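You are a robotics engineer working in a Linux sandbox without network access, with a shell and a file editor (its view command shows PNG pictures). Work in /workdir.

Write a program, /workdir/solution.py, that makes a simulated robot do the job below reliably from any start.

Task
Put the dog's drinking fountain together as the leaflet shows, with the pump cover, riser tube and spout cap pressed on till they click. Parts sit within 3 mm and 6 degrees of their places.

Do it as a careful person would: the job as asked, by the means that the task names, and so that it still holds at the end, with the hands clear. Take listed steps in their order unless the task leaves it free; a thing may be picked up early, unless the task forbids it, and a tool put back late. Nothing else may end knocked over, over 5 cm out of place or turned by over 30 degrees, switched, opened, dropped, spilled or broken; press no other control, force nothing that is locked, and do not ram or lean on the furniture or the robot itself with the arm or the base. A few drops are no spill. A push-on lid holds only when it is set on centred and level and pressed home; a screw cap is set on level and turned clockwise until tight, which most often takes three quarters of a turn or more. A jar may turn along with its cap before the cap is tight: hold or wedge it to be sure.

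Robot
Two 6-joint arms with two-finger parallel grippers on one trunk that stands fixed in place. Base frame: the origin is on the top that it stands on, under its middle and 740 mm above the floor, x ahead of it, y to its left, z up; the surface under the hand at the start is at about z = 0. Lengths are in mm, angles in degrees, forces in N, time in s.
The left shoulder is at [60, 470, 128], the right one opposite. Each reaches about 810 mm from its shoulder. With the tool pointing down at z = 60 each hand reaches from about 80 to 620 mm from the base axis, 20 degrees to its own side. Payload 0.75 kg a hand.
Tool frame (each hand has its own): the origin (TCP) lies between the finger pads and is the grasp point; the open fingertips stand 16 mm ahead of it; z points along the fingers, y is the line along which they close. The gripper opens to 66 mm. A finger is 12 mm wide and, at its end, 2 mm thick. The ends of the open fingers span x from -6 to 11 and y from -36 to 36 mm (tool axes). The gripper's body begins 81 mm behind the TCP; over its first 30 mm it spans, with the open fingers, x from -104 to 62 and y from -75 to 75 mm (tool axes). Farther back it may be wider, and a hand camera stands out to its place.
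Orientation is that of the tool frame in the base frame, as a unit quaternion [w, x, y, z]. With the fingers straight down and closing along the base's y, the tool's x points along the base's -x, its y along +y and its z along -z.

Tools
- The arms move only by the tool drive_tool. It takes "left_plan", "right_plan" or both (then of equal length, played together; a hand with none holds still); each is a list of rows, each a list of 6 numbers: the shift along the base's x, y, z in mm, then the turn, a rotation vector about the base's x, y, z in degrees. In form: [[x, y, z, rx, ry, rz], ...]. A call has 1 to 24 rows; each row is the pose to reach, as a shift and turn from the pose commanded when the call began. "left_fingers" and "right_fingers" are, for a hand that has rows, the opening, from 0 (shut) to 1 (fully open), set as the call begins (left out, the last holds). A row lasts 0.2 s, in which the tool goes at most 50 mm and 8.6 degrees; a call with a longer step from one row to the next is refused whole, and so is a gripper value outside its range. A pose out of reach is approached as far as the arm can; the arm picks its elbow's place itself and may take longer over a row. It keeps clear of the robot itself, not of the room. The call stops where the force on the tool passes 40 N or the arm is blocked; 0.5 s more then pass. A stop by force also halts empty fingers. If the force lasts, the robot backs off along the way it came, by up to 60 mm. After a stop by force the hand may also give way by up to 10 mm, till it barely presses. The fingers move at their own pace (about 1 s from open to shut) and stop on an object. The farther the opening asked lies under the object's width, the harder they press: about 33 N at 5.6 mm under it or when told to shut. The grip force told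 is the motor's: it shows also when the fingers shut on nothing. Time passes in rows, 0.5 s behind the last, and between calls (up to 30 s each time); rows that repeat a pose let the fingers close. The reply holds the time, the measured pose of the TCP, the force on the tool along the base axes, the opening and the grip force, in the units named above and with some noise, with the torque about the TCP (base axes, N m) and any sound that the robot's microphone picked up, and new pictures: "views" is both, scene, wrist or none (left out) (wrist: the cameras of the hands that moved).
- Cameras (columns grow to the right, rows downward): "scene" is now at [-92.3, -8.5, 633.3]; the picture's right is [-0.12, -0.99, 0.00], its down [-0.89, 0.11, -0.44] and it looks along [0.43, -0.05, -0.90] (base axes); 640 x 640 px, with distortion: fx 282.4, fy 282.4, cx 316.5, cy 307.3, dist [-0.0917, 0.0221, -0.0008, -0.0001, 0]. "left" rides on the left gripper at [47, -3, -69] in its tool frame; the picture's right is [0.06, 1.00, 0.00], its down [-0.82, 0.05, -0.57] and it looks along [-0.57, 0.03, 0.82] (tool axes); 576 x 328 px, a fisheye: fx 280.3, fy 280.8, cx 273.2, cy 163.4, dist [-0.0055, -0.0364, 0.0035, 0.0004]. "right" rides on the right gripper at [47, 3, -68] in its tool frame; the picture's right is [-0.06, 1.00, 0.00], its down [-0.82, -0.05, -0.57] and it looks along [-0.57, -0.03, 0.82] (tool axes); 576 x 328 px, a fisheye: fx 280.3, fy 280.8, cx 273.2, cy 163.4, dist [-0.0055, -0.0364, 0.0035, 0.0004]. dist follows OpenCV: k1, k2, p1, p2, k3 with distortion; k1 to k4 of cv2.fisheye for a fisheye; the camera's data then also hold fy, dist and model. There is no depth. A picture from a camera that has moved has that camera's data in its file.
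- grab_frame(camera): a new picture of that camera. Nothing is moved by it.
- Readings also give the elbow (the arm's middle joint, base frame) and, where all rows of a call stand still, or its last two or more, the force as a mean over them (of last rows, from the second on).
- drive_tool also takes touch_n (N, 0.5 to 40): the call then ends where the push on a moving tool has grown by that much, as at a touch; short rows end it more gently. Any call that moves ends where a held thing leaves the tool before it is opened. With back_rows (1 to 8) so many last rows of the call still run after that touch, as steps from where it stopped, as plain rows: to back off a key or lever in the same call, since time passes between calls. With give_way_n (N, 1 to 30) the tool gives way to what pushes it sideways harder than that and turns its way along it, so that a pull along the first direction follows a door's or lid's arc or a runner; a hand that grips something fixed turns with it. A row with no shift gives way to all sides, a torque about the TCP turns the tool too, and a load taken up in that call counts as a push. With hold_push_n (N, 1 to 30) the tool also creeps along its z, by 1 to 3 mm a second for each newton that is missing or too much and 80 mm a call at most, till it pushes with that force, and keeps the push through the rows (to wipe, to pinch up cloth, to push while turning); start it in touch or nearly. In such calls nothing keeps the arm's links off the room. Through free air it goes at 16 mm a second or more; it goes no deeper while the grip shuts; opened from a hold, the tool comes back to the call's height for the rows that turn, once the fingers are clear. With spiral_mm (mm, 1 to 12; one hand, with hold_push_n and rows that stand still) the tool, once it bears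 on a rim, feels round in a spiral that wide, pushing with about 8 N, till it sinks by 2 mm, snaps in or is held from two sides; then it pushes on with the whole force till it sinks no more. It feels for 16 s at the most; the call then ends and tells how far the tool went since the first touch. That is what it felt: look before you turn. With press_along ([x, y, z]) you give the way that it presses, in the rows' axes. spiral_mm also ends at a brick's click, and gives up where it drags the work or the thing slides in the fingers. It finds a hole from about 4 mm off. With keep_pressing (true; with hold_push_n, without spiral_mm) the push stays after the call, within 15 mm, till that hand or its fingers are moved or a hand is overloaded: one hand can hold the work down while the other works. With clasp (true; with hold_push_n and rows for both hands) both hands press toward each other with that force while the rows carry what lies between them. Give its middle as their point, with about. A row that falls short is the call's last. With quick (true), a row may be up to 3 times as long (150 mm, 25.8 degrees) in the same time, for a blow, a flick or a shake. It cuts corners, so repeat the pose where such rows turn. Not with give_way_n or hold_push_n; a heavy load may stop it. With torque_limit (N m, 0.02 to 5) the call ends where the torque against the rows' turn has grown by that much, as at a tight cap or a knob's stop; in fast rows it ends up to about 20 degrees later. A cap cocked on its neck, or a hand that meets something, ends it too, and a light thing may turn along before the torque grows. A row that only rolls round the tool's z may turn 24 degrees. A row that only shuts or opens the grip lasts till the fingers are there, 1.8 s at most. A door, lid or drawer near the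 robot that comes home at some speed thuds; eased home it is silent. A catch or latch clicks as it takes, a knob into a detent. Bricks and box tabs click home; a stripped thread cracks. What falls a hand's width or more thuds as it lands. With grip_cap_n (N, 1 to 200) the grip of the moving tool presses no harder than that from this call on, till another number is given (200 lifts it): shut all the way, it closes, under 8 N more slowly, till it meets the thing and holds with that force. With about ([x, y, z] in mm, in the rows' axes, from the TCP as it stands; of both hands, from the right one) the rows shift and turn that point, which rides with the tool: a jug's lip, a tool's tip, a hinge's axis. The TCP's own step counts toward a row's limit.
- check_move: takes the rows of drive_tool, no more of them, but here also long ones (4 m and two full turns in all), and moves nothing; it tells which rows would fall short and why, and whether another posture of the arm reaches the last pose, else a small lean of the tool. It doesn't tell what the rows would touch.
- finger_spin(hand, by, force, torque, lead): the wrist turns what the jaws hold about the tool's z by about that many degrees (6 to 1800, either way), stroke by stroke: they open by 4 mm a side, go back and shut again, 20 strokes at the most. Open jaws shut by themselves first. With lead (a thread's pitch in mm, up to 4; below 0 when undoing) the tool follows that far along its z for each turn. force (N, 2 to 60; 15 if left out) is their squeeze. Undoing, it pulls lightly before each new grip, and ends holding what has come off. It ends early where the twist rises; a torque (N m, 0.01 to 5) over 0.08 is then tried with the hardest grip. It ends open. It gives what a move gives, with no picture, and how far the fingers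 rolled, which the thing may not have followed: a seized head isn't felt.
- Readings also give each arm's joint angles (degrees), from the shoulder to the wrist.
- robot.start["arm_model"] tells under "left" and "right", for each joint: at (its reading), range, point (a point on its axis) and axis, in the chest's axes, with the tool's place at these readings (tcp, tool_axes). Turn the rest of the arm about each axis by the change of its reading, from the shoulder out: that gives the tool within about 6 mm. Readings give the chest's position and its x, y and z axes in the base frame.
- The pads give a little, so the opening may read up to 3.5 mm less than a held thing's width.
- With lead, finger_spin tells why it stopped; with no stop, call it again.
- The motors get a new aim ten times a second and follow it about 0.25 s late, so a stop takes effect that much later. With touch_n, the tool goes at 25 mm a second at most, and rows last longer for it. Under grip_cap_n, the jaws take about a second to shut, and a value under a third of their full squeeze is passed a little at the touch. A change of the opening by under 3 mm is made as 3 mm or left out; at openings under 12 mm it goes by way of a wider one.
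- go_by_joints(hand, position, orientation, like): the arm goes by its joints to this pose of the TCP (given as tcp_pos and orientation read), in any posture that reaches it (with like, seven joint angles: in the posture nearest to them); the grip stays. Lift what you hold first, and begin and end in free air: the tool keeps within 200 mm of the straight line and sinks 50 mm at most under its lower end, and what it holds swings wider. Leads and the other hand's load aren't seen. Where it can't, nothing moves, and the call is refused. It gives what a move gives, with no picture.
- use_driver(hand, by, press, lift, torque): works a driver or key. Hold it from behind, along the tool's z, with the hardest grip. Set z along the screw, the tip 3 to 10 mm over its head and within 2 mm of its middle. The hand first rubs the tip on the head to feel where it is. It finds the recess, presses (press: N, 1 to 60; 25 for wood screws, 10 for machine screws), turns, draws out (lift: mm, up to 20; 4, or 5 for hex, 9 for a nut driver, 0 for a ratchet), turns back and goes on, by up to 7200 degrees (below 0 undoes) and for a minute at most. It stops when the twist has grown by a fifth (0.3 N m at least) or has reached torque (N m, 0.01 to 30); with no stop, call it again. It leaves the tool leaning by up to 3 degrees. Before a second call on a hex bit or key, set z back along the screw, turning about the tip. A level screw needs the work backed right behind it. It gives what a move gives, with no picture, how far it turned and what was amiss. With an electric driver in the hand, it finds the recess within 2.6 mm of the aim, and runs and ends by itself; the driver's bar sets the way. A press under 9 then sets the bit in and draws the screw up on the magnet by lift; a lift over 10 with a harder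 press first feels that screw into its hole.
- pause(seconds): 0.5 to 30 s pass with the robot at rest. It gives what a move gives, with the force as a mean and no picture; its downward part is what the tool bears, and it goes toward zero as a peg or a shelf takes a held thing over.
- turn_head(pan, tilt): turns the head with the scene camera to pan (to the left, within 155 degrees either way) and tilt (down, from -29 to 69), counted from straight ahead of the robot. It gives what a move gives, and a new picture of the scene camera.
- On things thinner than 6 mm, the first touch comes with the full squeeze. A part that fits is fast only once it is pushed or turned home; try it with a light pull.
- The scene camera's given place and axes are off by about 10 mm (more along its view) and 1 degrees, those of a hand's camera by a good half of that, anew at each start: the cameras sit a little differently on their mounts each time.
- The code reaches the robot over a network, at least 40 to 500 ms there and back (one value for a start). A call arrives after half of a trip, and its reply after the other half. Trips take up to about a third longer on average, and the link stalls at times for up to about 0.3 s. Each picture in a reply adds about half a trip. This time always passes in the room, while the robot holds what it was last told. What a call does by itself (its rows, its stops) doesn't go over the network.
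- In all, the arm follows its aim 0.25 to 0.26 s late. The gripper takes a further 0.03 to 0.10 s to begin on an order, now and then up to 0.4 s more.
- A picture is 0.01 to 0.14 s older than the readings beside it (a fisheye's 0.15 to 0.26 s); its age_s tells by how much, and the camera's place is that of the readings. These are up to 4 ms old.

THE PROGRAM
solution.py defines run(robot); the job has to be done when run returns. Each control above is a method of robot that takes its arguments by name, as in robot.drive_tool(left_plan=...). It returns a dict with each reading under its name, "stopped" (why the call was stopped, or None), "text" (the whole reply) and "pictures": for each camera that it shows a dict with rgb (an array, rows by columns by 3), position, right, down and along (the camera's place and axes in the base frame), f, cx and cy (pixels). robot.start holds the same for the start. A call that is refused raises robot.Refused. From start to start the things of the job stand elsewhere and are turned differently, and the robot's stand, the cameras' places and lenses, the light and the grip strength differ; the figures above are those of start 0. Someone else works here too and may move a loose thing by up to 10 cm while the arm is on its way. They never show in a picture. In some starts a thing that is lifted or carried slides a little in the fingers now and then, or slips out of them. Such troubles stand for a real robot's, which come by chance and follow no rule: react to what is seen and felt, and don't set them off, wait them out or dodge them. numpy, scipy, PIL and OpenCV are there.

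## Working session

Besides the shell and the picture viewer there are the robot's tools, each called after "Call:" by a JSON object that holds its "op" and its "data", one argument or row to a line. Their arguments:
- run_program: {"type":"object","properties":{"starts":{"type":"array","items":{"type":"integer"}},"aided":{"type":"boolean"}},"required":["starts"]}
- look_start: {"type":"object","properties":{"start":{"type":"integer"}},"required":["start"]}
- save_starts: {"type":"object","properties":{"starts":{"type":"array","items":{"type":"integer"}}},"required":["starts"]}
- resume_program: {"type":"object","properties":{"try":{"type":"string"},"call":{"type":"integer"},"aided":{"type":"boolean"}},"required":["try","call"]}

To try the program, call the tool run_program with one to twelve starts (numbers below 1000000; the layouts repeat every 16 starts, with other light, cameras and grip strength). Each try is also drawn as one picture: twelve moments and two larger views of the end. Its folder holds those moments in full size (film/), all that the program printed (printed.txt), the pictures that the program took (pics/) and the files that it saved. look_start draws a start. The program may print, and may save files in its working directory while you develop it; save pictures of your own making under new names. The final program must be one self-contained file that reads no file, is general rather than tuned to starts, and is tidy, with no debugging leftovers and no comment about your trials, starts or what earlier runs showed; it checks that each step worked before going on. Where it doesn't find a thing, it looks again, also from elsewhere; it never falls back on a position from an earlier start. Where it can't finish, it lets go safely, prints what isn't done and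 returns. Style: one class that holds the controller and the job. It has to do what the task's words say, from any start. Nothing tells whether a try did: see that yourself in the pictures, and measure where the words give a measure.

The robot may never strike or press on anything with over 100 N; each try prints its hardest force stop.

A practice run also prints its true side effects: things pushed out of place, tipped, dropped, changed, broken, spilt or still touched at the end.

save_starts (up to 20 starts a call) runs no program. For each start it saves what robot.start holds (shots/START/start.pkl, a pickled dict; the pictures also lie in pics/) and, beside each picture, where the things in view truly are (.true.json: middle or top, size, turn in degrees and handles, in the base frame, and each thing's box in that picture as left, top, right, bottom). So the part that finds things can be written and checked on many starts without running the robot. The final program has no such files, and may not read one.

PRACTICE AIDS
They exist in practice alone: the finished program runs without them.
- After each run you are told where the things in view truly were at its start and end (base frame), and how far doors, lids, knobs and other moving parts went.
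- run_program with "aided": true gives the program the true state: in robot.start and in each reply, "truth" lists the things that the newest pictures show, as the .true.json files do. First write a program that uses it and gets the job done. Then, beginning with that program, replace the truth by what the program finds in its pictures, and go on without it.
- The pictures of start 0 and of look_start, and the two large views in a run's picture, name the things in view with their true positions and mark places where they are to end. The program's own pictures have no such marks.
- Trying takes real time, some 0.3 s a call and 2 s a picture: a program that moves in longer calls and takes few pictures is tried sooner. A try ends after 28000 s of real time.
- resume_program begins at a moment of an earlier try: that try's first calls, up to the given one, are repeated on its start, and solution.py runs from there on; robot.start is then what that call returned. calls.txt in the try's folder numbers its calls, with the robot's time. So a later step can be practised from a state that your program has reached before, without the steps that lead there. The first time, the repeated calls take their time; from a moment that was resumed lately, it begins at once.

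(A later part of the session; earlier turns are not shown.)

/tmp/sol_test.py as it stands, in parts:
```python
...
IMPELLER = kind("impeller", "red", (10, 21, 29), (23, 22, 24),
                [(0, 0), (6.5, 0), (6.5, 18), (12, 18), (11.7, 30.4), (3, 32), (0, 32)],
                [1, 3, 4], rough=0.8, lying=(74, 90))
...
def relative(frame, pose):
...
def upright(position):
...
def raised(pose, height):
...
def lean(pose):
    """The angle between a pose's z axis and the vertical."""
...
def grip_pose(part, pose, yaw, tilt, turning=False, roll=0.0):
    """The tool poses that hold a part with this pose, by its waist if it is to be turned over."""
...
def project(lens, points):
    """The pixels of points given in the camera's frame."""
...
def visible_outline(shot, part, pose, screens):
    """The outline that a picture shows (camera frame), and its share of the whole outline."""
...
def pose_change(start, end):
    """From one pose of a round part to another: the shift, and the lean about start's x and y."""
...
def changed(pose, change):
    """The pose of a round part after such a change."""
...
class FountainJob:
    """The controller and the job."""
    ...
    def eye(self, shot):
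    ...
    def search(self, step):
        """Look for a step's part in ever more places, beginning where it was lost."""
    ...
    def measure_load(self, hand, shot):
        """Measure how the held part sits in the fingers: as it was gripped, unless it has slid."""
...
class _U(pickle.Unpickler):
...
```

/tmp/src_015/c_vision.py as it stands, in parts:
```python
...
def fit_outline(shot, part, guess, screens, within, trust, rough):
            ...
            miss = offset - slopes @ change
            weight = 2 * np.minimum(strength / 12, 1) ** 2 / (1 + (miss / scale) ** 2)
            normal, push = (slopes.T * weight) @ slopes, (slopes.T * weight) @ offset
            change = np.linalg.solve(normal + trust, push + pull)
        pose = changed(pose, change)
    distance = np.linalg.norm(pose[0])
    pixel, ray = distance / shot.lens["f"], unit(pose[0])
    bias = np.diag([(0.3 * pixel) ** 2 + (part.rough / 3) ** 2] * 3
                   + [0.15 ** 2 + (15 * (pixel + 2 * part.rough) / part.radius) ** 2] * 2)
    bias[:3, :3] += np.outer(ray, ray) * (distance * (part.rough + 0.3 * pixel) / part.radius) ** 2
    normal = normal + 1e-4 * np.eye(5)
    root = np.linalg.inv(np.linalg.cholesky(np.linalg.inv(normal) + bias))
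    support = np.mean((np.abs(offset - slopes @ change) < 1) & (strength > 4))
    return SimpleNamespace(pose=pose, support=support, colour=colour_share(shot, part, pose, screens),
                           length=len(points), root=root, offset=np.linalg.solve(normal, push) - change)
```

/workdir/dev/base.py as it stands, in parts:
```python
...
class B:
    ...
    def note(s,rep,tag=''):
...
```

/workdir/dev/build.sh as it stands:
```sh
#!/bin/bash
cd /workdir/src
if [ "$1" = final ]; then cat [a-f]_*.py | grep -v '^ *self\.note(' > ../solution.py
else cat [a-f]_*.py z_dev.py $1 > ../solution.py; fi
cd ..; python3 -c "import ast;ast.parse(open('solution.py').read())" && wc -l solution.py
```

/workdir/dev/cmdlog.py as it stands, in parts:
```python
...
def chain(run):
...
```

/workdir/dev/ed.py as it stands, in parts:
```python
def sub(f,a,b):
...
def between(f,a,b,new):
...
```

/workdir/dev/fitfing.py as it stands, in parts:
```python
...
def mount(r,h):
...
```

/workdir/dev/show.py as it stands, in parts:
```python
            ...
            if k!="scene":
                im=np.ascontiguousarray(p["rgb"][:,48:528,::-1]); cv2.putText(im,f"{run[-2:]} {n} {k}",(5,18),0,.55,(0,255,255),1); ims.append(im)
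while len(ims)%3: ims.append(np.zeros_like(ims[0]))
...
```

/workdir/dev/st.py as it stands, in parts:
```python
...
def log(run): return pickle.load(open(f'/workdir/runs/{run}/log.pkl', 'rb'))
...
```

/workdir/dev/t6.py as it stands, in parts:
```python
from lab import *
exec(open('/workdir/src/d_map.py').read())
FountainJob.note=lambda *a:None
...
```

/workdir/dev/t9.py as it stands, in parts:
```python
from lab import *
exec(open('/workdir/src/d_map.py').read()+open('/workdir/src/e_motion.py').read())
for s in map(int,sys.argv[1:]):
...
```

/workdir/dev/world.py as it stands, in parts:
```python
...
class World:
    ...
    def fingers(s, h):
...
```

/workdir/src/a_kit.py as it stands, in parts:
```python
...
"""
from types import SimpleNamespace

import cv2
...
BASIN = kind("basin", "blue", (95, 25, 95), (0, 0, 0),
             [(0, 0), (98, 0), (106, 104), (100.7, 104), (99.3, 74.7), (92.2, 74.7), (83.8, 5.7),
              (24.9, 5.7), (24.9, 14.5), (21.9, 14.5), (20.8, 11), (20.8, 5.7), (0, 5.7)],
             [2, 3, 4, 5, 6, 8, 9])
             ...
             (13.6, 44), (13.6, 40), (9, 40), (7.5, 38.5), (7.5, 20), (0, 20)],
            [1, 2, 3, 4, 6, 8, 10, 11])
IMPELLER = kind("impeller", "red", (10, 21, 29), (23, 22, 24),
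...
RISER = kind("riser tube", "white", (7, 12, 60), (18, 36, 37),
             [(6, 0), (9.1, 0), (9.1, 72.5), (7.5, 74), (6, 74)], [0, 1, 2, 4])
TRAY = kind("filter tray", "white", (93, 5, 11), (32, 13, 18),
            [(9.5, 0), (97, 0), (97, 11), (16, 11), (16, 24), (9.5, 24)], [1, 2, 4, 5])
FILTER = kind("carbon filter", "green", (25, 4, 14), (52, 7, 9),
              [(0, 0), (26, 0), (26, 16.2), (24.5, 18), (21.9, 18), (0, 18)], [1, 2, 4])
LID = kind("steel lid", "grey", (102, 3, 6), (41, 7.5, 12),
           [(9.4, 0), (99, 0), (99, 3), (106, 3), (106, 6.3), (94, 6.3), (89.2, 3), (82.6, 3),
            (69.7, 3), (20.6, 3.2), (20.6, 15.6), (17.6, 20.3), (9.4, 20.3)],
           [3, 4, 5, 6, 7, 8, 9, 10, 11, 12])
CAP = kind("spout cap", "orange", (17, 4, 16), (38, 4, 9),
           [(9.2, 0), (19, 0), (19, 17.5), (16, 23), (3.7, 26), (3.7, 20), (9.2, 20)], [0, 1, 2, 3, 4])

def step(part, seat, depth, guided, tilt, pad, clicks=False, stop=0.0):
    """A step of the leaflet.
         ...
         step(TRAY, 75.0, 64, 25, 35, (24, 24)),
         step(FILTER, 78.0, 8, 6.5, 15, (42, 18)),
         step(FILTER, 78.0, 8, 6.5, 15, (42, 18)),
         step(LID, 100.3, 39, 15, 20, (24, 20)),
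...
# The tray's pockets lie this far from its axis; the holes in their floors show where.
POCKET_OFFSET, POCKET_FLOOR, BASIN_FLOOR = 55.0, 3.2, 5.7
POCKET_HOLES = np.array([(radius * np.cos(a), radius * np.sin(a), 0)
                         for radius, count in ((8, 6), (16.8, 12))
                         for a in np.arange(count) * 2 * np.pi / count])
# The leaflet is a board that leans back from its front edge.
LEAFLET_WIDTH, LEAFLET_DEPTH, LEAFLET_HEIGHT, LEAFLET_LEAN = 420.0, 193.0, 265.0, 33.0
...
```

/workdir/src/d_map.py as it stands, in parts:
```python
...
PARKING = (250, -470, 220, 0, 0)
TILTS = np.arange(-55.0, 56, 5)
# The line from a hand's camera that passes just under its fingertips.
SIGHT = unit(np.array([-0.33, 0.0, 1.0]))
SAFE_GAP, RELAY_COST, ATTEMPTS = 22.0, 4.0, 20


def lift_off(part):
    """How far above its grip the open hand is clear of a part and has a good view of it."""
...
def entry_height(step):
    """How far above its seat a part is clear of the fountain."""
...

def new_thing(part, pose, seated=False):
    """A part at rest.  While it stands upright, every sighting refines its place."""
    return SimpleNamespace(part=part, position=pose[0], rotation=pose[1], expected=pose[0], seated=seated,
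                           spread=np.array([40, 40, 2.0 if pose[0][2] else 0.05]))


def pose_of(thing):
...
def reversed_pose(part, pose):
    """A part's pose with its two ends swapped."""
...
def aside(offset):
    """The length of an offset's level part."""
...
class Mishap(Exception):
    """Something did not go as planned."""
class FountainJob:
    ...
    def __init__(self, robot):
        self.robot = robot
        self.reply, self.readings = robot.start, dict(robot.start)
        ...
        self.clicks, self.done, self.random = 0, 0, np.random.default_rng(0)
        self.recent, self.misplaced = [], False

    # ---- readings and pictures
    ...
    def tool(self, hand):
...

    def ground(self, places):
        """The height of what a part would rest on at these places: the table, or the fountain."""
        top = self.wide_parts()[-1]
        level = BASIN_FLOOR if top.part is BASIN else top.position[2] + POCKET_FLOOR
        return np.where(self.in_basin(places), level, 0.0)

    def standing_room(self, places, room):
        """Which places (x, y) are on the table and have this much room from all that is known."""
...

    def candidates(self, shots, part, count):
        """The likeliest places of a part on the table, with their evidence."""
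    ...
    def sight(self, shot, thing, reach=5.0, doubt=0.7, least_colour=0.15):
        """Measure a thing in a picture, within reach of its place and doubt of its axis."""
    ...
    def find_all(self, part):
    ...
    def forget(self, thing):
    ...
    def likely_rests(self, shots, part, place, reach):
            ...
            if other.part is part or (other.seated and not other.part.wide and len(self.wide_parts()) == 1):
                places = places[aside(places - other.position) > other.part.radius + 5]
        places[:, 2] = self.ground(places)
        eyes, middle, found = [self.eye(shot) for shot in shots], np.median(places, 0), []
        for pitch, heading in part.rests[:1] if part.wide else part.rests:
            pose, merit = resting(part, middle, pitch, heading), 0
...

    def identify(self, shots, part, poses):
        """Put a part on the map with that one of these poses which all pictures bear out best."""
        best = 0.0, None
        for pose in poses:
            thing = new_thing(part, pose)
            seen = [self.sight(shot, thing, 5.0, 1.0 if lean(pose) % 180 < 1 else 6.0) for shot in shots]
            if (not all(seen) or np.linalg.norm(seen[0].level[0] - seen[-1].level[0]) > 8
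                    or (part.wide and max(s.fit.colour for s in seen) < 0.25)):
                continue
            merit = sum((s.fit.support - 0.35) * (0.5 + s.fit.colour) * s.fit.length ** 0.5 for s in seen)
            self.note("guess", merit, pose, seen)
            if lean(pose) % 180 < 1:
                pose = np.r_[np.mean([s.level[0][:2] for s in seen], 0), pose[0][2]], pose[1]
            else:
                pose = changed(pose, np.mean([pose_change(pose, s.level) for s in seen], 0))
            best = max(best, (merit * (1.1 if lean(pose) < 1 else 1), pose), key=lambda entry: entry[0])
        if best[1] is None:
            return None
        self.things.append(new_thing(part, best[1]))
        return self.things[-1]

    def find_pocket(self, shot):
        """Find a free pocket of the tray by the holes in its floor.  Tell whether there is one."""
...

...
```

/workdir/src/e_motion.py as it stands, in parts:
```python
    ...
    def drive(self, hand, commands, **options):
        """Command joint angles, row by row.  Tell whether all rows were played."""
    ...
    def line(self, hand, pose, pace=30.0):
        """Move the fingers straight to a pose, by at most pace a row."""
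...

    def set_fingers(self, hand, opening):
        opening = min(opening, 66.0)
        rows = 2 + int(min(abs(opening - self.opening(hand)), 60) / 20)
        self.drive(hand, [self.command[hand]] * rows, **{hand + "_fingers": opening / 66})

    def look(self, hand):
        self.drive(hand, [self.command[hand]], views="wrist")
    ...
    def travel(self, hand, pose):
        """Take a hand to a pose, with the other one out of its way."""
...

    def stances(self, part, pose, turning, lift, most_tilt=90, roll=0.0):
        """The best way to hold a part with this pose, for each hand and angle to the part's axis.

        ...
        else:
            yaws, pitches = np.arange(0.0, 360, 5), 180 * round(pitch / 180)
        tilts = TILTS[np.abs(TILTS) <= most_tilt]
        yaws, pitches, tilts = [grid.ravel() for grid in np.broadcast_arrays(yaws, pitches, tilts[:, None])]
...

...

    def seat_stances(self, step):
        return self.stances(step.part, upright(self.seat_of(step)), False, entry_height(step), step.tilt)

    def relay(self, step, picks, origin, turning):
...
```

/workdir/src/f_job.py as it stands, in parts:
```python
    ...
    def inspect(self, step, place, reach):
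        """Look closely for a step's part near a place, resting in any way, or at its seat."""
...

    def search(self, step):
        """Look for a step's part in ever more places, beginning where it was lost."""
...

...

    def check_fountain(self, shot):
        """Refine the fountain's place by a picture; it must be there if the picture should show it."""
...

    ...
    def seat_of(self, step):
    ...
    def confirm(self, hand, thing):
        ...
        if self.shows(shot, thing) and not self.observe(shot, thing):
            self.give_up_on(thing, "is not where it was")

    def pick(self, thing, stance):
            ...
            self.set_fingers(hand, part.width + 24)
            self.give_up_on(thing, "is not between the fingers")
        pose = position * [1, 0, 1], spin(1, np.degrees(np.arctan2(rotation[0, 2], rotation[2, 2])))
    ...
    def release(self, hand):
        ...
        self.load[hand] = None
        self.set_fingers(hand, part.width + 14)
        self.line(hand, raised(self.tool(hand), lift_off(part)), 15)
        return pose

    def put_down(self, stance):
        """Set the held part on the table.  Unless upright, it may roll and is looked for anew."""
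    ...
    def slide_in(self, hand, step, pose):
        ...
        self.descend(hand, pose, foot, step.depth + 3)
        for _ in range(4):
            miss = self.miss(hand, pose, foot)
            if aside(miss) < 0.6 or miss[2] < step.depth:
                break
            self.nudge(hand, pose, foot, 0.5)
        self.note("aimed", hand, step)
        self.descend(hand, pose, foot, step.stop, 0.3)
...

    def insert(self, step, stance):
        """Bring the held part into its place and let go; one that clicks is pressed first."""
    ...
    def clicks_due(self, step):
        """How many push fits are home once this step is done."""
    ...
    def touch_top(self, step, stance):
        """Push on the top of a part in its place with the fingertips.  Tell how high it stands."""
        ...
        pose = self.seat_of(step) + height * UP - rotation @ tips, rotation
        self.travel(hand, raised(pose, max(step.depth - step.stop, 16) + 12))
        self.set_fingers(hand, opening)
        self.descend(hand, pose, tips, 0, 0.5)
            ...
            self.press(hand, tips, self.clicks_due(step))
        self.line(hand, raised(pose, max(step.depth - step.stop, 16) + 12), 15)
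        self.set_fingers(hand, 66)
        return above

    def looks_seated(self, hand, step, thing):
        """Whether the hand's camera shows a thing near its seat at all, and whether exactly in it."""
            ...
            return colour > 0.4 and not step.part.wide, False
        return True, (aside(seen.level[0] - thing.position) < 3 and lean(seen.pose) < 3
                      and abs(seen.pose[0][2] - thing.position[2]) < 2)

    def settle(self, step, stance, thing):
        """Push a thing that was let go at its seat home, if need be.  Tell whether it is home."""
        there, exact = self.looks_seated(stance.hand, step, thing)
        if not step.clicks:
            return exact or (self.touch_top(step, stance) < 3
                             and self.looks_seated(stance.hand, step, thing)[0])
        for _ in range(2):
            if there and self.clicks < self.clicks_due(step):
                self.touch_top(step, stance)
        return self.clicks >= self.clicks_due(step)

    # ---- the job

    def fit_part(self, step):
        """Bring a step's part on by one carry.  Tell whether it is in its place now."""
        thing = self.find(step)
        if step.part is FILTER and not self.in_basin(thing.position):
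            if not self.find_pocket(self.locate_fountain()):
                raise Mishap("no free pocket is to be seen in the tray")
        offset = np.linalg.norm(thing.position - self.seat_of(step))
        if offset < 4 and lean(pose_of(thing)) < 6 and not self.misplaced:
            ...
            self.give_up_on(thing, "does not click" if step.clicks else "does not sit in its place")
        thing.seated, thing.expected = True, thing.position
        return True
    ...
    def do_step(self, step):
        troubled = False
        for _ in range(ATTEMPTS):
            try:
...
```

```bash
cd /workdir; cat dev/ed.py; ls /tmp/loads | head; ls /tmp/loads/* | wc -l; cat dev/loads.py; ls runs | tail -20; grep -c tips runs/017_*/mylog.txt; grep -h -B1 "tips" runs/017_*/mylog.txt | cut -c1-200 | head -60
```

```text
def sub(f,a,b):
    f='/workdir/src/'+f; s=open(f).read(); assert s.count(a)==1,(f,s.count(a),a); open(f,'w').write(s.replace(a,b))
def between(f,a,b,new):
    f='/workdir/src/'+f; s=open(f).read(); i=s.index(a); j=s.index(b,i+1) if b else len(s); open(f,'w').write(s[:i]+new+s[j:])
017_start65
017_start70
017_start72
017_start73
017_start74
017_start78
017_start79
272
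"""Replay runs with their own code; save every measure_load's inputs."""
import sys, os, pickle, importlib.util, copy, numpy as np
os.environ['OMP_NUM_THREADS']='1'
run=sys.argv[1]; d=f'/tmp/loads/{run}'; os.makedirs(d,exist_ok=True); os.chdir(d); open('mylog.txt','w')
spec=importlib.util.spec_from_file_location('sol',f'/workdir/runs/{run}/solution.py'); S=importlib.util.module_from_spec(spec); spec.loader.exec_module(S)
start,calls=pickle.load(open(f'/workdir/runs/{run}/log.pkl','rb')); limit=int(sys.argv[2]) if len(sys.argv)>2 else 10**6
class Stop(BaseException): pass
class R:
    class Refused(Exception): pass
    n=0
    def __getattr__(s,name):
        def call(**kw):
            if R.n>=min(len(calls),limit): raise Stop
            c=calls[R.n]; R.n+=1
            if c[0]!=name or set(c[1])!=set(kw): print('diverged at',R.n); raise Stop
            return c[2]
        return call
r=R(); r.start=start; old=S.FountainJob.measure_load
def ml(self,hand,shot):
    S._P(open(f'load_{R.n}.pkl','wb')).dump(({k:v for k,v in self.__dict__.items() if k not in('robot','recent','sightings')},hand)); old(self,hand,shot)
S.FountainJob.measure_load=ml
try: S.FountainJob(S._Recorder(r)).run()
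except Stop: pass
print(run,R.n,len(calls))
014_start32
014_start33
014_start38
014_start40
015_start37
015_start43
015_start45
015_start48
016_start50
016_start51
016_start52
016_start55
017_start65
017_start70
017_start72
017_start73
017_start74
017_start76
017_start78
017_start79
runs/017_start65/mylog.txt:1
runs/017_start70/mylog.txt:1
runs/017_start72/mylog.txt:1
runs/017_start73/mylog.txt:2
runs/017_start74/mylog.txt:2
runs/017_start76/mylog.txt:1
runs/017_start78/mylog.txt:2
runs/017_start79/mylog.txt:2
[113] placed impeller [0.5 0.3 4.6] lean 5.03 sup 0.8 col 0.81 true [ 0.  -1.   0.3  0. ]
[127] tips [-0.3 -0.3  0.5] 3.5
--
[136] placed impeller [0.1 2.5 4.7] lean 10.19 sup 0.68 col 0.94 true [0.  0.  0.3 0. ]
[149] tips [ 0.2 -0.8  0.8] 8.0
--
[182] placed impeller [0.9 0.1 7.9] lean 8.4 sup 0.63 col 0.92 true [1.  1.  0.3 0. ]
[196] tips [0.6 0.5 1.4] 12.5
--
[139] placed impeller [-2.2 -5.1  7.1] lean 2.21 sup 0.78 col 0.98 true [0.  0.  0.3 0. ]
[150] tips [-0.6  0.5  1.4] 14.0
--
[474] placed carbon filter [ 0.5 -1.5 -2.2] lean 2.75 sup 0.5 col 0.25 true [ 0.8 -1.  37.   1. ]
[481] tips [-0.6 -0.6 -0. ] 3.7
--
[110] placed impeller [-0.3  1.4  4.7] lean 7.33 sup 0.62 col 0.96 true [0.  0.  0.3 0. ]
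[122] tips [0.8 0.5 0.7] 11.8
--
[212] placed foam sleeve [ 0.6 -1.4  0.1] lean 4.03 sup 0.81 col 0.87 true [0. 0. 0. 0.]
[223] tips [-0.4  0.7 -0.3] -0.3
--
[1349] placed impeller [-0.   1.2  5.4] lean 9.89 sup 0.64 col 0.92 true [0.  0.  0.3 0. ]
[1362] tips [-0.  -0.   1.4] 13.0
--
[106] placed impeller [ 2.6 -0.9  3.8] lean 6.81 sup 0.71 col 0.88 true [0.  0.  0.3 0. ]
[118] tips [-0.2  0.3  0.9] 11.2
--
[593] placed spout cap [-0.2 -0.2  1.9] lean 0.33 sup 0.81 col 0.91 true [0. 0. 1. 0.]
[603] tips [-0.1 -0.1  2.9] 9.1
--
[143] placed impeller [0.8 1.8 6.3] lean 10.1 sup 0.71 col 0.98 true [-1.   0.   0.3  0. ]
[153] tips [ 0.1 -0.3  0.7] 7.4
--
[281] placed foam sleeve UNSEEN col 0.57 true [ 0. -1. 30.  8.]
[287] tips [-1.  -1.2 21.6] 7.6
```

```bash
cd /workdir; cat /tmp/t17.py; cat dev/t16.py; cat dev/st.py; cat /tmp/jobs.txt | head -50
```

```text
import sys; sys.path.insert(0,'/workdir/dev')
from t16 import *
for run,part,name,pairs in CASES:
    L=log(run)
    for pair in pairs:
        job,shots=setup(run,part,L,pair); t=true(L,pair[1],name)[0]; b=job.find_all(BASIN)[0].position; tb=true(L,pair[1],'basin')[0]; mid=np.r_[t[:2]-tb[:2]+b[:2],0]
        step=[s for s in STEPS if s.part is part][0]
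        job.look_at=lambda *a,**k: shots; job.recent=[]
        th=job.inspect(step,b,84)
        print(run,pair,'true',mid[:2],t[2:4],'found',th and ((th.position+th.rotation[:,2]*part.height/2).round(),round(lean(pose_of(th)))),flush=True)
"""Replay inspections of real runs."""
import sys,time; sys.path.insert(0,'/workdir/dev')
from st import *
CASES=[('016_start52',IMPELLER,'impeller',[(126,131),(136,141),(193,198),(206,211)]),
       ('016_start50',COVER,'pump cover',[(349,354),(359,364),(464,469),(477,482)]),
       ('016_start51',RISER,'riser',[(487,492),(497,502),(607,612)]),
       ('016_start50',PUMP,'fountain pump',[(57,62)])]
def setup(run,part,L,pair):
    job=state(run,max(n for n in states(run) if n<=pair[0])); job.lost=None
    job.things=[t for t in job.things if t.part is not part]; shots=[]
    for n in pair:
        k=min((m for m in range(n-4,n+3) if set(L[1][m-1][2].get('pictures') or {})-{'scene'}),key=lambda m:abs(m-n))
        r=at(job,L,k); shots.append(job.shot([c for c in r['pictures']][0],r))
    return job,shots
if __name__=='__main__':
  for run,part,name,pairs in CASES:
    L=log(run)
    for pair in pairs:
        job,shots=setup(run,part,L,pair); t=true(L,pair[1],name)[0]; b=job.find_all(BASIN)[0].position; tb=true(L,pair[1],'basin')[0]; mid=np.r_[t[:2]-tb[:2]+b[:2],0]
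        t0=time.time(); poses=job.likely_rests(shots,part,b*[1,1,0]+[0,0,5.7],84); print(run,pair,'true',mid[:2],t[2:4],round(time.time()-t0,1))
        if part is RISER: poses=[upright(b+65*UP)]
        shown=0
        for i,p in enumerate(poses):
            m=p[0]+p[1][:,2]*part.height/2; near=aside(m-mid)<9
            if i<2 or (near and shown<3):
                shown+=near; th=new_thing(part,p); out=[]
                for s in shots:
                    eye=job.eye(s); spread=np.diag([25.]*3+[(1. if lean(p)%180<1 else 36.)]*2)
                    f=fit_outline(s,part,relative(eye,p),job.screens(s),5.,np.linalg.inv(spread),lean(p)%180>1); out.append(f and (round(float(f.support),2),round(float(f.colour),2),f.length))
                print('   ',i,'*' if near else ' ',m.round(),round(lean(p)),round(heading_of(p[1][:,2])),out)
"""Helpers: load a run's log and states with the current solution's code."""
import sys, os, pickle, glob, numpy as np
os.chdir('/tmp'); sys.path.insert(0, '/workdir'); sys.path.insert(0, '/workdir/dev')
import solution as S
from solution import *
def log(run): return pickle.load(open(f'/workdir/runs/{run}/log.pkl', 'rb'))
def state(run, n):
    job = FountainJob.__new__(FountainJob); job.__dict__.update(S._U(open(f'/workdir/runs/{run}/state_{n}.pkl', 'rb')).load()); job.note = lambda *a: None
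    return job
def states(run): return sorted(int(f.split('_')[-1][:-4]) for f in glob.glob(f'/workdir/runs/{run}/state_*.pkl'))
def at(job, L, n):
    job.readings = dict(L[0])
    for c in L[1][:n]: job.readings.update(c[2])
    return L[1][n - 1][2]
def true(L, n, name):
    for c in L[1][:n][::-1]:
        t = [np.r_[t['centre'][:2], t['foot_top_z'][0], t['tilt'], t['yaw']] for t in c[2].get('truth') or [] if name in t['name']]
        if t: return t
0 1
5 2
1 1 move:riser:80:90 move:lid:100 move:filter:60
2 1 basin:pump:60 basin:tray:80 basin:cap:90
4 1 slip:pump:high:90 slip:cover:lift slip:tray:high slip:filter:in
11 1 basin:impeller:12 basin:riser:7 basin:lid:30 slip:filter:high:180
14 3 slip:lid:lift slip:riser:lift slip:cap:lift slip:foam:lift
15 2 move:tray:90 move:cover:80 move:cap:100 move:foam:60
```

```bash
cd /workdir; grep -h "placed" runs/01[4-7]_*/mylog.txt | python3 -c "
import sys,re,collections
d=collections.defaultdict(list)
for l in sys.stdin:
    m=re.match(r'\[\d+\] placed ([a-z ]+?) (\[|UNSEEN)',l); n=m.group(1)
    sup=re.search(r'sup ([\d.]+)',l); col=re.search(r'col ([\d.]+)',l); t=re.search(r'true \[(.*)\]',l).group(1).split()
    d[n].append((float(sup.group(1)) if sup else 0,float(col.group(1)),t[2]))
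for n,v in d.items(): print(n,' '.join(f'{a:.2f}/{b:.2f}'+('' if c=='nan' or abs(float(c))<1.5 else '(z'+c+')') for a,b,c in sorted(v)))
"
```

```text
pump 0.58/0.81 0.60/0.90 0.63/0.83 0.67/0.67 0.70/0.69 0.73/0.96 0.75/0.81 0.76/0.94 0.77/0.77 0.77/0.77 0.77/0.83 0.77/0.90 0.78/0.85 0.79/0.88 0.80/0.69 0.80/0.88 0.81/0.88 0.81/0.90 0.84/0.75
impeller 0.53/0.96 0.57/0.96 0.59/0.94 0.62/0.96 0.63/0.92 0.64/0.92 0.64/0.94 0.64/0.94 0.66/1.00 0.68/0.88 0.68/0.94 0.69/0.94 0.69/0.94 0.69/0.96 0.69/0.98 0.71/0.88 0.71/0.94 0.71/0.98 0.72/0.92 0.73/0.85 0.73/0.94 0.74/0.96 0.74/0.96 0.75/0.90 0.75/0.92 0.75/0.96 0.76/0.92 0.76/1.00 0.78/0.98 0.79/0.98 0.80/0.81 0.80/0.94 0.80/0.98 0.81/0.96 0.91/0.94 0.92/0.94
pump cover 0.76/1.00 0.77/0.85 0.77/0.95 0.80/0.81 0.81/0.90 0.81/0.97 0.82/0.78 0.82/1.00 0.84/0.85 0.84/0.90 0.84/0.93 0.84/1.00 0.85/0.88 0.86/0.98 0.87/0.83 0.88/0.81 0.88/0.90
foam sleeve 0.00/0.57(z30.) 0.72/0.79 0.78/0.77 0.79/0.79 0.81/0.87 0.85/0.73 0.85/0.87 0.86/0.75 0.87/0.69 0.87/0.77 0.87/0.79 0.88/0.88 0.89/0.64 0.90/0.79 0.90/0.87 0.92/0.80 0.92/0.88 0.94/0.93
riser tube 0.86/0.72 0.87/0.69 0.89/0.67 0.89/0.78 0.90/0.67 0.91/0.72 0.91/0.72 0.91/0.75 0.91/0.78 0.92/0.67 0.92/0.69 0.92/0.69 0.92/0.69 0.92/0.75 0.92/0.78 0.93/0.72 0.93/0.72 0.94/0.75
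filter tray 0.60/0.00(z-75.) 0.69/0.57 0.74/0.74 0.81/0.00(z-75.) 0.82/0.54 0.83/0.45 0.83/0.62 0.86/0.61 0.86/0.73 0.86/0.74 0.88/0.62 0.89/0.50 0.89/0.57 0.89/0.59 0.90/0.71 0.91/0.83 0.93/0.62
carbon filter 0.50/0.25(z37.) 0.77/0.50 0.79/0.50 0.80/0.25 0.84/0.46 0.84/0.50 0.84/0.50 0.85/0.46 0.86/0.50 0.86/0.50 0.87/0.46 0.87/0.50 0.88/0.42 0.88/0.50 0.88/0.50 0.88/0.50 0.88/0.50 0.89/0.46 0.89/0.50 0.89/0.50 0.89/0.50 0.89/0.50 0.90/0.50 0.90/0.50 0.92/0.50 0.93/0.29 0.93/0.46 0.94/0.21 0.94/0.29 0.94/0.33 0.94/0.50 0.94/0.50 0.95/0.29
steel lid 0.79/1.00 0.80/1.00 0.85/1.00 0.85/1.00 0.86/0.86 0.86/0.95 0.87/0.94 0.87/1.00 0.88/0.94 0.88/1.00 0.89/1.00 0.90/1.00 0.91/1.00 0.92/1.00 0.94/1.00
spout cap 0.73/0.96 0.74/0.84 0.75/1.00 0.78/0.87 0.79/0.89 0.79/0.91 0.79/0.91 0.79/0.96 0.80/0.93 0.81/0.91 0.81/0.91 0.82/1.00 0.83/0.94 0.84/0.98
```

View /workdir/start0/pics/000_scene.png

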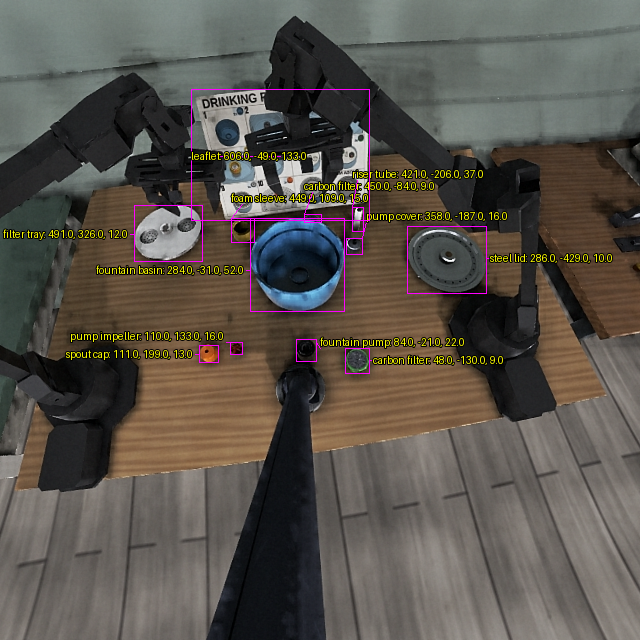

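```bash
cd /workdir; cp -r src /tmp/src_017; cat > /tmp/e1.py <<'EOF'
import sys; sys.path.insert(0,'/workdir/dev')
from ed import *
# rests
sub('a_kit.py','''            [1, 2, 3, 4, 6, 8, 10, 11])''','''            [1, 2, 3, 4, 6, 8, 10, 11], lying=(90, 141))''')
sub('a_kit.py','''(3.7, 20), (9.2, 20)], [0, 1, 2, 3, 4])''','''(3.7, 20), (9.2, 20)], [0, 1, 2, 3, 4],
           lying=(90, 119))''')
sub('a_kit.py','''         step(FILTER, 78.0, 8, 6.5, 15, (42, 18)),
         step(FILTER, 78.0, 8, 6.5, 15, (42, 18)),''','''         step(FILTER, 78.0, 8, 6.5, 15, (42, 18), stop=3),
         step(FILTER, 78.0, 8, 6.5, 15, (42, 18), stop=3),''')
sub('a_kit.py','''POCKET_OFFSET, POCKET_FLOOR, BASIN_FLOOR = 55.0, 3.2, 5.7
''','''POCKET_OFFSET, POCKET_FLOOR = 55.0, 3.2
''')
sub('a_kit.py','''# The leaflet is a board''','''# How high above a wide part's foot a thing lies that has fallen on it.
FLOORS = {BASIN.name: 5.7, TRAY.name: 11.0, LID.name: 3.2}
# The leaflet is a board''')
between('d_map.py','    def ground(self, places):','    def standing_room','''    def ground(self, places):
        """The height of what a part would rest on at these places: the table, or a wide part."""
        return np.max([(aside(places - thing.position) < thing.part.radius - 6)
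                       * (thing.position[2] + FLOORS[thing.part.name])
                       for thing in self.things if thing.part.wide], 0)

''')
sub('d_map.py','''                places = places[aside(places - other.position) > other.part.radius + 5]
''','''                places = places[aside(places - other.position) > other.part.radius + 5]
            elif other.part in (TRAY, LID) and not part.wide:
                places = places[aside(places - other.position) > other.part.width / 2 + 5]
''')
between('d_map.py','    def identify(self','    def find_pocket','''    def identify(self, shots, part, poses):
        """The part in that one of these poses which all pictures bear out best, with its merit."""
        found = []
        for pose in poses:
            thing, level = new_thing(part, pose), lean(pose) % 180 < 1
            seen = [self.sight(shot, thing, 5.0, 1.0 if level else 6.0) for shot in shots]
            if (not all(seen) or np.linalg.norm(seen[0].level[0] - seen[-1].level[0]) > 8
                    or (part.wide and max(s.fit.colour for s in seen) < 0.25)):
                continue
            merit = sum((s.fit.support - 0.35) * (0.5 + s.fit.colour) * s.fit.length ** 0.5 for s in seen)
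            self.note("guess", merit, pose, seen)
            if level:
                pose = np.r_[np.mean([s.level[0][:2] for s in seen], 0), pose[0][2]], pose[1]
            else:
                pose = changed(pose, np.mean([pose_change(pose, s.level) for s in seen], 0))
            misled = sum(np.linalg.norm(pose[0] - other) < 8 for other in self.missed)
            found.append(new_thing(part, pose, merit * (1.1 if lean(pose) < 1 else 1) / 2 ** misled))
        return max(found, key=lambda thing: thing.merit, default=None)

''')
sub('d_map.py','''def new_thing(part, pose, seated=False):
    """A part at rest.  While it stands upright, every sighting refines its place."""
    return SimpleNamespace(part=part, position=pose[0], rotation=pose[1], expected=pose[0], seated=seated,
                           spread=np.array([40, 40, 2.0 if pose[0][2] else 0.05]))''','''def new_thing(part, pose, merit=0.0):
    """A part at rest.  While it stands upright, every sighting refines its place."""
    return SimpleNamespace(part=part, position=pose[0], rotation=pose[1], expected=pose[0], merit=merit,
                           seated=False, spread=np.array([40, 40, 2.0 if pose[0][2] else 0.05]))''')
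sub('d_map.py','''        self.recent, self.misplaced = [], False
''','''        self.recent, self.missed, self.misfits = [], [], []
''')
between('f_job.py','    def search(self, step):','    def check_fountain','''    def hiding_places(self, part):
        """Where to look for a part and how far around: a quick round and a thorough one."""
        basin, tried, self.recent = self.find_all(BASIN)[0].position, [], []

        def hinted(look_round):
            self.recent += look_round()
            for place, _ in self.candidates(self.recent, part, 3):
                if all(aside(place - other) > 20 for other in tried):
                    tried.append(place)
                    yield place, 50

        first = [(self.lost[0], 50)] if self.lost else []
        if self.lost and aside(self.lost[0] - basin) < BASIN.radius + 40:
            first.append((basin, 84))
        last = [(thing.position, 84) for thing in self.things if thing.part.wide and not thing.seated]
        return chain(first, hinted(self.look_from_above)), chain(hinted(self.survey), last)

    def find(self, step):
        """The loose part for a step: the one that came on the map last, unless one is lost."""
        found = [thing for thing in self.find_all(step.part) if not thing.seated]
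        if found and self.lost is None:
            return found[-1]
        found = []
        for places, enough in zip(self.hiding_places(step.part), (SURE / 2, 0)):
            for place, reach in places:
                found += filter(None, [self.inspect(step, place, reach)])
                if found and found[-1].merit > SURE:
                    break
            best = max(found, key=lambda thing: thing.merit, default=None)
            if best and best.merit > enough:
                self.things, self.lost = self.things + [best], None
                return best
        raise Mishap(f"the {step.part.name} is nowhere to be seen")

    def give_up_on(self, thing, trouble, missed=False):
        """Take a thing off the map, to be looked for anew; a place where it was missed is doubted."""
        self.forget(thing)
        self.lost = pose_of(thing)
        self.missed += [thing.position] * missed
        raise Mishap(f"the {thing.part.name} {trouble}")

''')
sub('f_job.py','''self.give_up_on(thing, "is not where it was")''','''self.give_up_on(thing, "is not where it was", missed=True)''')
sub('f_job.py','''self.give_up_on(thing, "is not between the fingers")''','''self.give_up_on(thing, "is not between the fingers", missed=True)''')
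sub('d_map.py','''SAFE_GAP, RELAY_COST, ATTEMPTS = 22.0, 4.0, 20
''','''SAFE_GAP, RELAY_COST, ATTEMPTS = 22.0, 4.0, 20
# The merit from which a part that was looked for is taken as found.
SURE = 8.0
''')
sub('a_kit.py','from types import SimpleNamespace\n','from itertools import chain\nfrom types import SimpleNamespace\n')
# release
sub('e_motion.py','''    def set_fingers(self, hand, opening):
        opening = min(opening, 66.0)
        rows = 2 + int(min(abs(opening - self.opening(hand)), 60) / 20)
        self.drive(hand, [self.command[hand]] * rows, **{hand + "_fingers": opening / 66})
''','''    def set_fingers(self, hand, opening):
        """Open or shut the fingers.  Tell whether nothing stopped that."""
        opening = min(opening, 66.0)
        rows = 2 + int(min(abs(opening - self.opening(hand)), 60) / 20)
        return self.drive(hand, [self.command[hand]] * rows, **{hand + "_fingers": opening / 66})
''')
sub('f_job.py','''        self.set_fingers(hand, part.width + 14)
        self.line(hand, raised(self.tool(hand), lift_off(part)), 15)
''','''        for _ in range(4):
            if self.set_fingers(hand, part.width + 14):
                break
            self.line(hand, raised(self.tool(hand), 2))
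        self.line(hand, raised(self.tool(hand), lift_off(part)), 15)
''')
# settle
sub('f_job.py','''        self.travel(hand, raised(pose, max(step.depth - step.stop, 16) + 12))
''','''        clear = raised(pose, max(step.depth, 16) + 12)
        self.travel(hand, clear)
''')
sub('f_job.py','''        self.line(hand, raised(pose, max(step.depth - step.stop, 16) + 12), 15)
''','''        self.line(hand, clear, 15)
''')
sub('f_job.py','''        return True, (aside(seen.level[0] - thing.position) < 3 and lean(seen.pose) < 3
                      and abs(seen.pose[0][2] - thing.position[2]) < 2)
''','''        return True, (aside(seen.level[0] - thing.position) < 3 and lean(seen.pose) < 3
                      and abs(seen.pose[0][2] - thing.position[2]) < 2 and seen.fit.support > 0.6)
''')
between('f_job.py','    def settle(self','    # ---- the job','''    def settle(self, step, stance, thing):
        """Push a thing that was let go at its seat home, if need be.  Tell whether it is home."""
        there, exact = self.looks_seated(stance.hand, step, thing)
        if step.clicks:
            for _ in range(2):
                if there and self.clicks < self.clicks_due(step):
                    self.touch_top(step, stance)
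            return self.clicks >= self.clicks_due(step)
        if exact:
            return True
        # A part tips about the line between the fingers, so it is first pushed from across that line.
        across = self.seat_stances(step, stance.yaw + np.r_[-130:-49:5, 50:131:5]).values()
        across = [way for way in across if way.hand == stance.hand and way.cost < 12 and step.pad[0]]
        return any(self.touch_top(step, way) < 3 and self.looks_seated(way.hand, step, thing)[0]
                   for way in sorted(across, key=lambda way: way.cost)[:1] + [stance])

''')
sub('e_motion.py','''    def stances(self, part, pose, turning, lift, most_tilt=90, roll=0.0):''','''    def stances(self, part, pose, turning, lift, most_tilt=90, roll=0.0, yaws=YAWS):''')
sub('e_motion.py','''            yaws, pitches = np.arange(0.0, 360, 5), 180 * round(pitch / 180)
''','''            pitches = 180 * round(pitch / 180)
''')
sub('e_motion.py','''    def seat_stances(self, step):
        return self.stances(step.part, upright(self.seat_of(step)), False, entry_height(step), step.tilt)
''','''    def seat_stances(self, step, yaws=YAWS):
        seat = upright(self.seat_of(step))
        return self.stances(step.part, seat, False, entry_height(step), step.tilt, yaws=yaws)
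''')
sub('d_map.py','TILTS = np.arange(-55.0, 56, 5)\n','YAWS, TILTS = np.arange(0.0, 360, 5), np.arange(-55.0, 56, 5)\n')
between('f_job.py','        offset = np.linalg.norm(thing.position - self.seat_of(step))','        thing.seated, thing.expected','''        # A part that is seen in its place is only pushed, unless pushing has failed before.
        in_place = np.linalg.norm(thing.position - self.seat_of(step)) < 4 and lean(pose_of(thing)) < 6
        in_place = in_place and (not self.misfits or not (self.misfits[-1] or step.clicks))
        if in_place:
            stance = min(self.seat_stances(step).values(), key=lambda stance: stance.cost)
            self.travel(stance.hand, raised(grip_pose(step.part, stance.pose, stance.yaw, stance.tilt),
                                            lift_off(step.part)))
        else:
            plan = self.plan(thing, step)
            self.note("plan", step.part.name, plan)
            self.pick(thing, plan.pick)
            if plan.relay:
                self.put_down(plan.put)
                return False
            self.insert(step, stance := plan.put)
            self.things.append(thing := new_thing(step.part, upright(self.seat_of(step))))
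        if not self.settle(step, stance, thing):
            # A riser that fails to click twice running is taken to stand on its head.
            if self.misfits and step.part is RISER:
                thing.position, thing.rotation = reversed_pose(RISER, pose_of(thing))
            self.misfits.append(in_place)
            self.give_up_on(thing, "does not click" if step.clicks else "does not sit in its place")
''')
sub('f_job.py','''        troubled = False
        for _ in range(ATTEMPTS):''','''        troubled, self.missed, self.misfits = False, [], []
        for _ in range(ATTEMPTS):''')
EOF
python3 /tmp/e1.py && dev/build.sh; grep -n "seated=\|BASIN_FLOOR\|misplaced" src/*.py dev/*.py | head
```

```text
1998 solution.py
src/d_map.py:47:                           seated=False, spread=np.array([40, 40, 2.0 if pose[0][2] else 0.05]))
```

```bash
mkdir -p /tmp/w; cd /tmp/w; cat > /tmp/t18.py <<'EOF'
import sys; sys.path.insert(0,'/workdir/dev')
from st import *
import glob, cv2
def cases(part):
    for d in sorted(glob.glob('/tmp/loads/*')):
        run=d.split('/')[-1]; L=None
        for f in sorted(glob.glob(d+'/load_*.pkl'),key=lambda f:int(f.split('_')[-1][:-4])):
            dic,hand=S._U(open(f,'rb')).load()
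            if part is not None and dic['load'][hand].part is not part: continue
            L=L or log(run); n=int(f.split('_')[-1][:-4])
            job=FountainJob.__new__(FountainJob); job.__dict__.update(dic); job.note=lambda *a:None
            yield run,n,job,hand,job.shot(hand,L[1][n-1][2]),L
if __name__=='__main__':
    tiles=[]; store=[]
    for run,n,job,hand,shot,L in cases(IMPELLER):
        load=job.load[hand]; g=relative(job.mount[hand],load.gripped)
        store.append((run,n,shot,g,job.mount[hand],load.gripped,job.opening(hand)))
        pts,_,_=visible_outline(shot,IMPELLER,g,[]); px=project(shot.lens,pts); c=px.mean(0).astype(int)
        im=cv2.copyMakeBorder(shot.rgb,70,70,70,70,0)[c[1]:c[1]+140,c[0]:c[0]+140]; im=cv2.resize(im,None,fx=2.5,fy=2.5,interpolation=cv2.INTER_CUBIC)
        for p in (px-c+70+0.5)*2.5: cv2.circle(im,tuple(p.astype(int)),1,(0,255,0),-1)
        cv2.putText(im,f'{run[-2:]} {n}',(4,16),0,.5,(255,255,0),1); tiles.append(im)
    pickle.dump(store,open('/tmp/w/imp.pkl','wb')); print(len(tiles))
    tiles=tiles[::2][:12]
    while len(tiles)%4: tiles.append(tiles[0]*0)
    cv2.imwrite('/tmp/w/imp.png',np.vstack([np.hstack(tiles[i:i+4]) for i in range(0,len(tiles),4)])[...,::-1])
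EOF
python3 /tmp/t18.py
```

```text
29
```

View /tmp/w/imp.png

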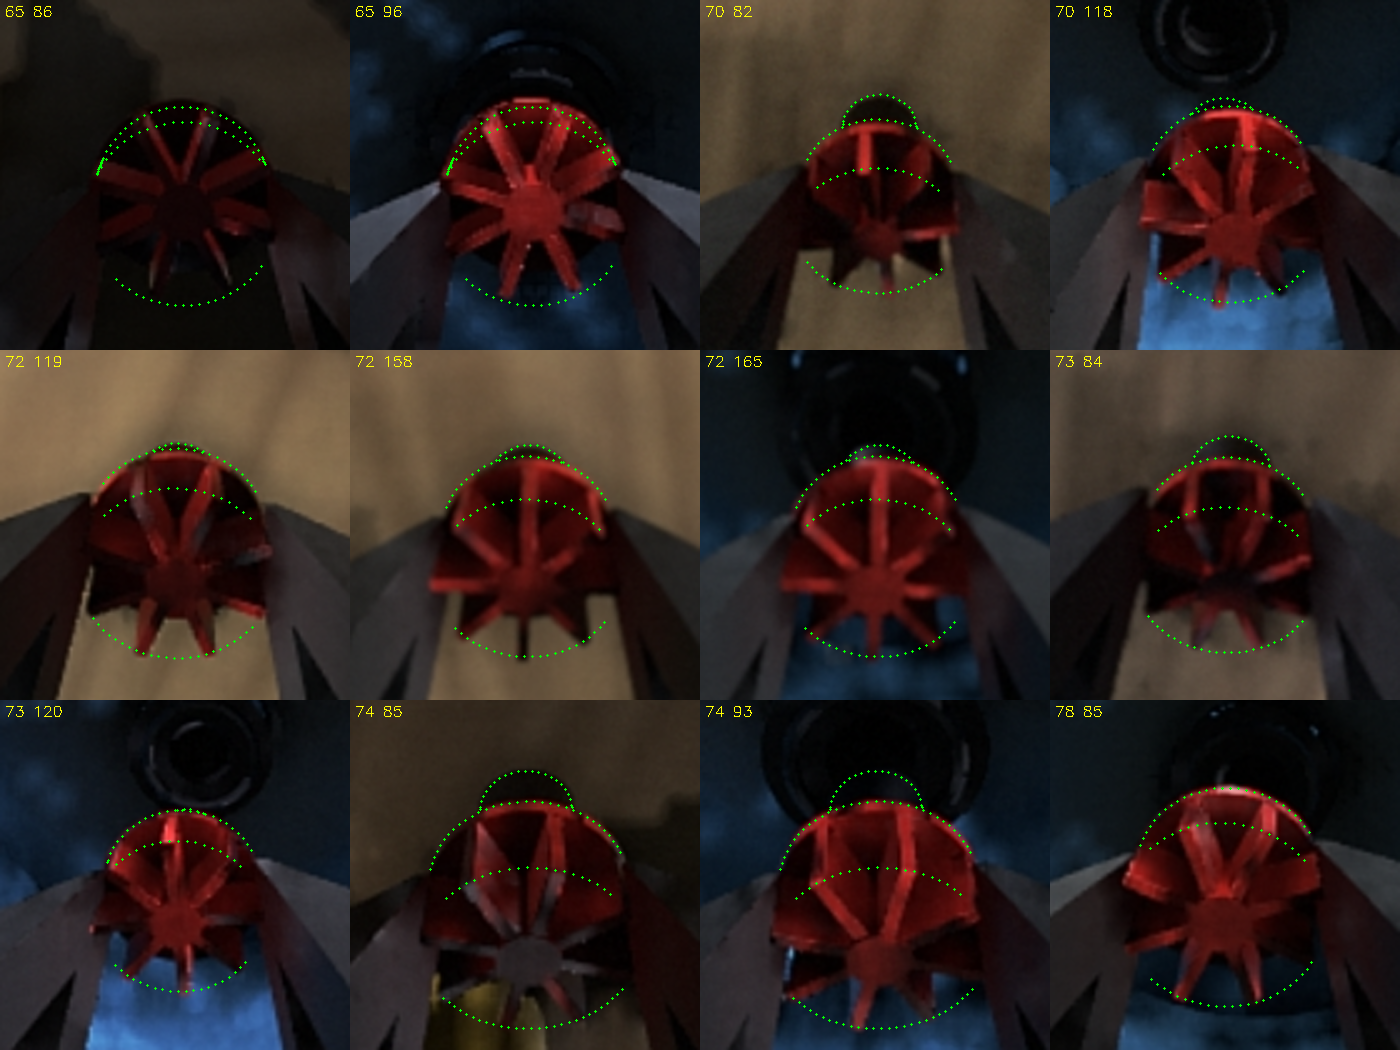

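```bash
cd /workdir; cat > /tmp/t19.py <<'EOF'
import sys; sys.path.insert(0,'/tmp')
from t18 import *
import collections
out=collections.defaultdict(list)
for run,n,job,hand,shot,L in cases(None):
    part=job.load[hand].part; rec=[]
    job.note=lambda tag,*a: rec.append((tag,a))
    try: job.measure_load(hand,shot)
    except Mishap as m: print(run,n,m); continue
    tag,a=rec[0]
    if tag=='load': out[part.name].append((a[1],a[2],np.r_[a[3][0],np.degrees(a[3][1][:2,2])],run[-2:],n))
    else: print(run,n,part.name,'unseen',a)
for k,v in out.items():
    chi=np.array([x[0] for x in v]); d=np.array([x[2] for x in v if not x[1]])
    print(k,len(v),'chi',np.percentile(chi,[50,90,100]),'mean',d.mean(0).round(2),'sd',d.std(0).round(2),'SLID',[(x[3],x[4],x[2].round(1)) for x in v if x[1]])
EOF
echo OLD; python3 /tmp/t19.py
cat > /tmp/e2.py <<'EOF'
import sys; sys.path.insert(0,'/workdir/dev')
from ed import *
sub('c_vision.py','''                   + [0.15 ** 2 + (15 * (pixel + 2 * part.rough) / part.radius) ** 2] * 2)
    bias[:3, :3] += np.outer(ray, ray) * (distance * (part.rough + 0.3 * pixel) / part.radius) ** 2
    normal = normal + 1e-4 * np.eye(5)
    root = np.linalg.inv(np.linalg.cholesky(np.linalg.inv(normal) + bias))
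''','''                   + [0.15 ** 2 + (15 * (pixel + 0.15 + 6 * part.rough ** 2) / part.radius) ** 2] * 2)
    bias[:3, :3] += np.outer(ray, ray) * (distance * (part.rough + 0.3 * pixel) / part.radius) ** 2
    # A lean that is misjudged turns the part about its core, and so shifts its foot.
    lever = np.eye(5)
    lever[:3, 3:] = np.radians(np.mean(part.core[1:])) * pose[1][:, [1, 0]] * [1, -1]
    normal = normal + 1e-4 * np.eye(5)
    root = np.linalg.inv(np.linalg.cholesky(np.linalg.inv(normal) + lever @ bias @ lever.T))
''')
EOF
python3 /tmp/e2.py; dev/build.sh; echo NEW; python3 /tmp/t19.py
```

```text
OLD
017_start79 322 the foam sleeve slipped out of the fingers
pump 21 chi [0.6 2.2 4.7] mean [ 0.   0.   0.1  0.1 -0. ] sd [0.3 0.1 0.2 0.2 0.1] SLID []
impeller 29 chi [ 3.2 12.9 16.3] mean [ 0.3  0.   0.3 -0.2 -0. ] sd [0.4 0.1 0.5 0.1 0. ] SLID [('78', 81, array([ 2.4, -0. ,  3.2, -8.3,  0. ])), ('79', 118, array([ 2.7, -0.4,  3.9, -8.6,  0.2]))]
pump cover 27 chi [1.1 2.  3.7] mean [-0.1  0.   0.2  0.2 -0.1] sd [0.3 0.1 0.5 0.2 0.1] SLID []
foam sleeve 24 chi [4.9 7.9 8.3] mean [ 0.4 -0.   0.3 -0.6  0. ] sd [0.3 0.2 0.3 0.1 0.1] SLID []
riser tube 12 chi [1.3 7.5 9.5] mean [ 0.1 -0.2  0.3 -0.2  0. ] sd [0.3 0.2 0.3 0.  0.1] SLID []
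filter tray 15 chi [0.6 4.3 5.5] mean [ 0.3  0.1  0.  -0.1 -0.1] sd [0.5 0.1 0.2 0.1 0.1] SLID []
carbon filter 24 chi [ 0.7  4.2 17.4] mean [-0.1 -0.   0.2 -0.2 -0. ] sd [0.3 0.1 0.9 0.2 0.1] SLID []
steel lid 13 chi [0.3 0.9 1.1] mean [-0.1  0.   0.1 -0.2 -0.2] sd [0.2 0.  0.2 0.1 0.1] SLID [('78', 490, array([-0.3,  0. , -5.2, -0.1, -0.1]))]
spout cap 22 chi [0.9 2.1 3.6] mean [ 0.1 -0.   0.2 -0.1  0.1] sd [0.3 0.1 0.5 0.1 0.1] SLID []
2001 solution.py
NEW
017_start79 322 the foam sleeve slipped out of the fingers
pump 21 chi [0.6 1.9 4. ] mean [ 0.1  0.   0.2  0.2 -0. ] sd [0.3 0.1 0.2 0.2 0.1] SLID []
impeller 29 chi [ 2.   7.7 10.1] mean [-0.4 -0.  -0.4 -0.3 -0. ] sd [0.4 0.1 0.3 0.2 0.2] SLID []
pump cover 27 chi [1.1 1.9 3.5] mean [-0.   0.   0.2  0.2 -0.1] sd [0.3 0.1 0.5 0.2 0.1] SLID []
foam sleeve 24 chi [2.9 4.6 4.9] mean [ 0.2 -0.   0.1 -0.2 -0. ] sd [0.3 0.2 0.3 0.1 0.1] SLID []
riser tube 12 chi [1.  2.1 2.8] mean [-0.1 -0.1  0.1 -0.3 -0. ] sd [0.2 0.1 0.2 0.1 0.1] SLID []
filter tray 15 chi [0.6 4.3 5.4] mean [ 0.3  0.1  0.  -0.1 -0.1] sd [0.5 0.1 0.2 0.1 0.1] SLID []
carbon filter 24 chi [ 0.7  4.2 17.4] mean [-0.1 -0.   0.2 -0.2 -0. ] sd [0.3 0.1 0.9 0.2 0.1] SLID []
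steel lid 13 chi [0.3 0.9 1.1] mean [-0.1  0.   0.1 -0.2 -0.2] sd [0.2 0.  0.2 0.1 0.1] SLID [('78', 490, array([-0.3,  0. , -5.2, -0.1, -0.1]))]
spout cap 22 chi [0.8 2.1 3.5] mean [ 0.1 -0.   0.2 -0.1  0. ] sd [0.3 0.1 0.4 0.1 0.1] SLID []
```

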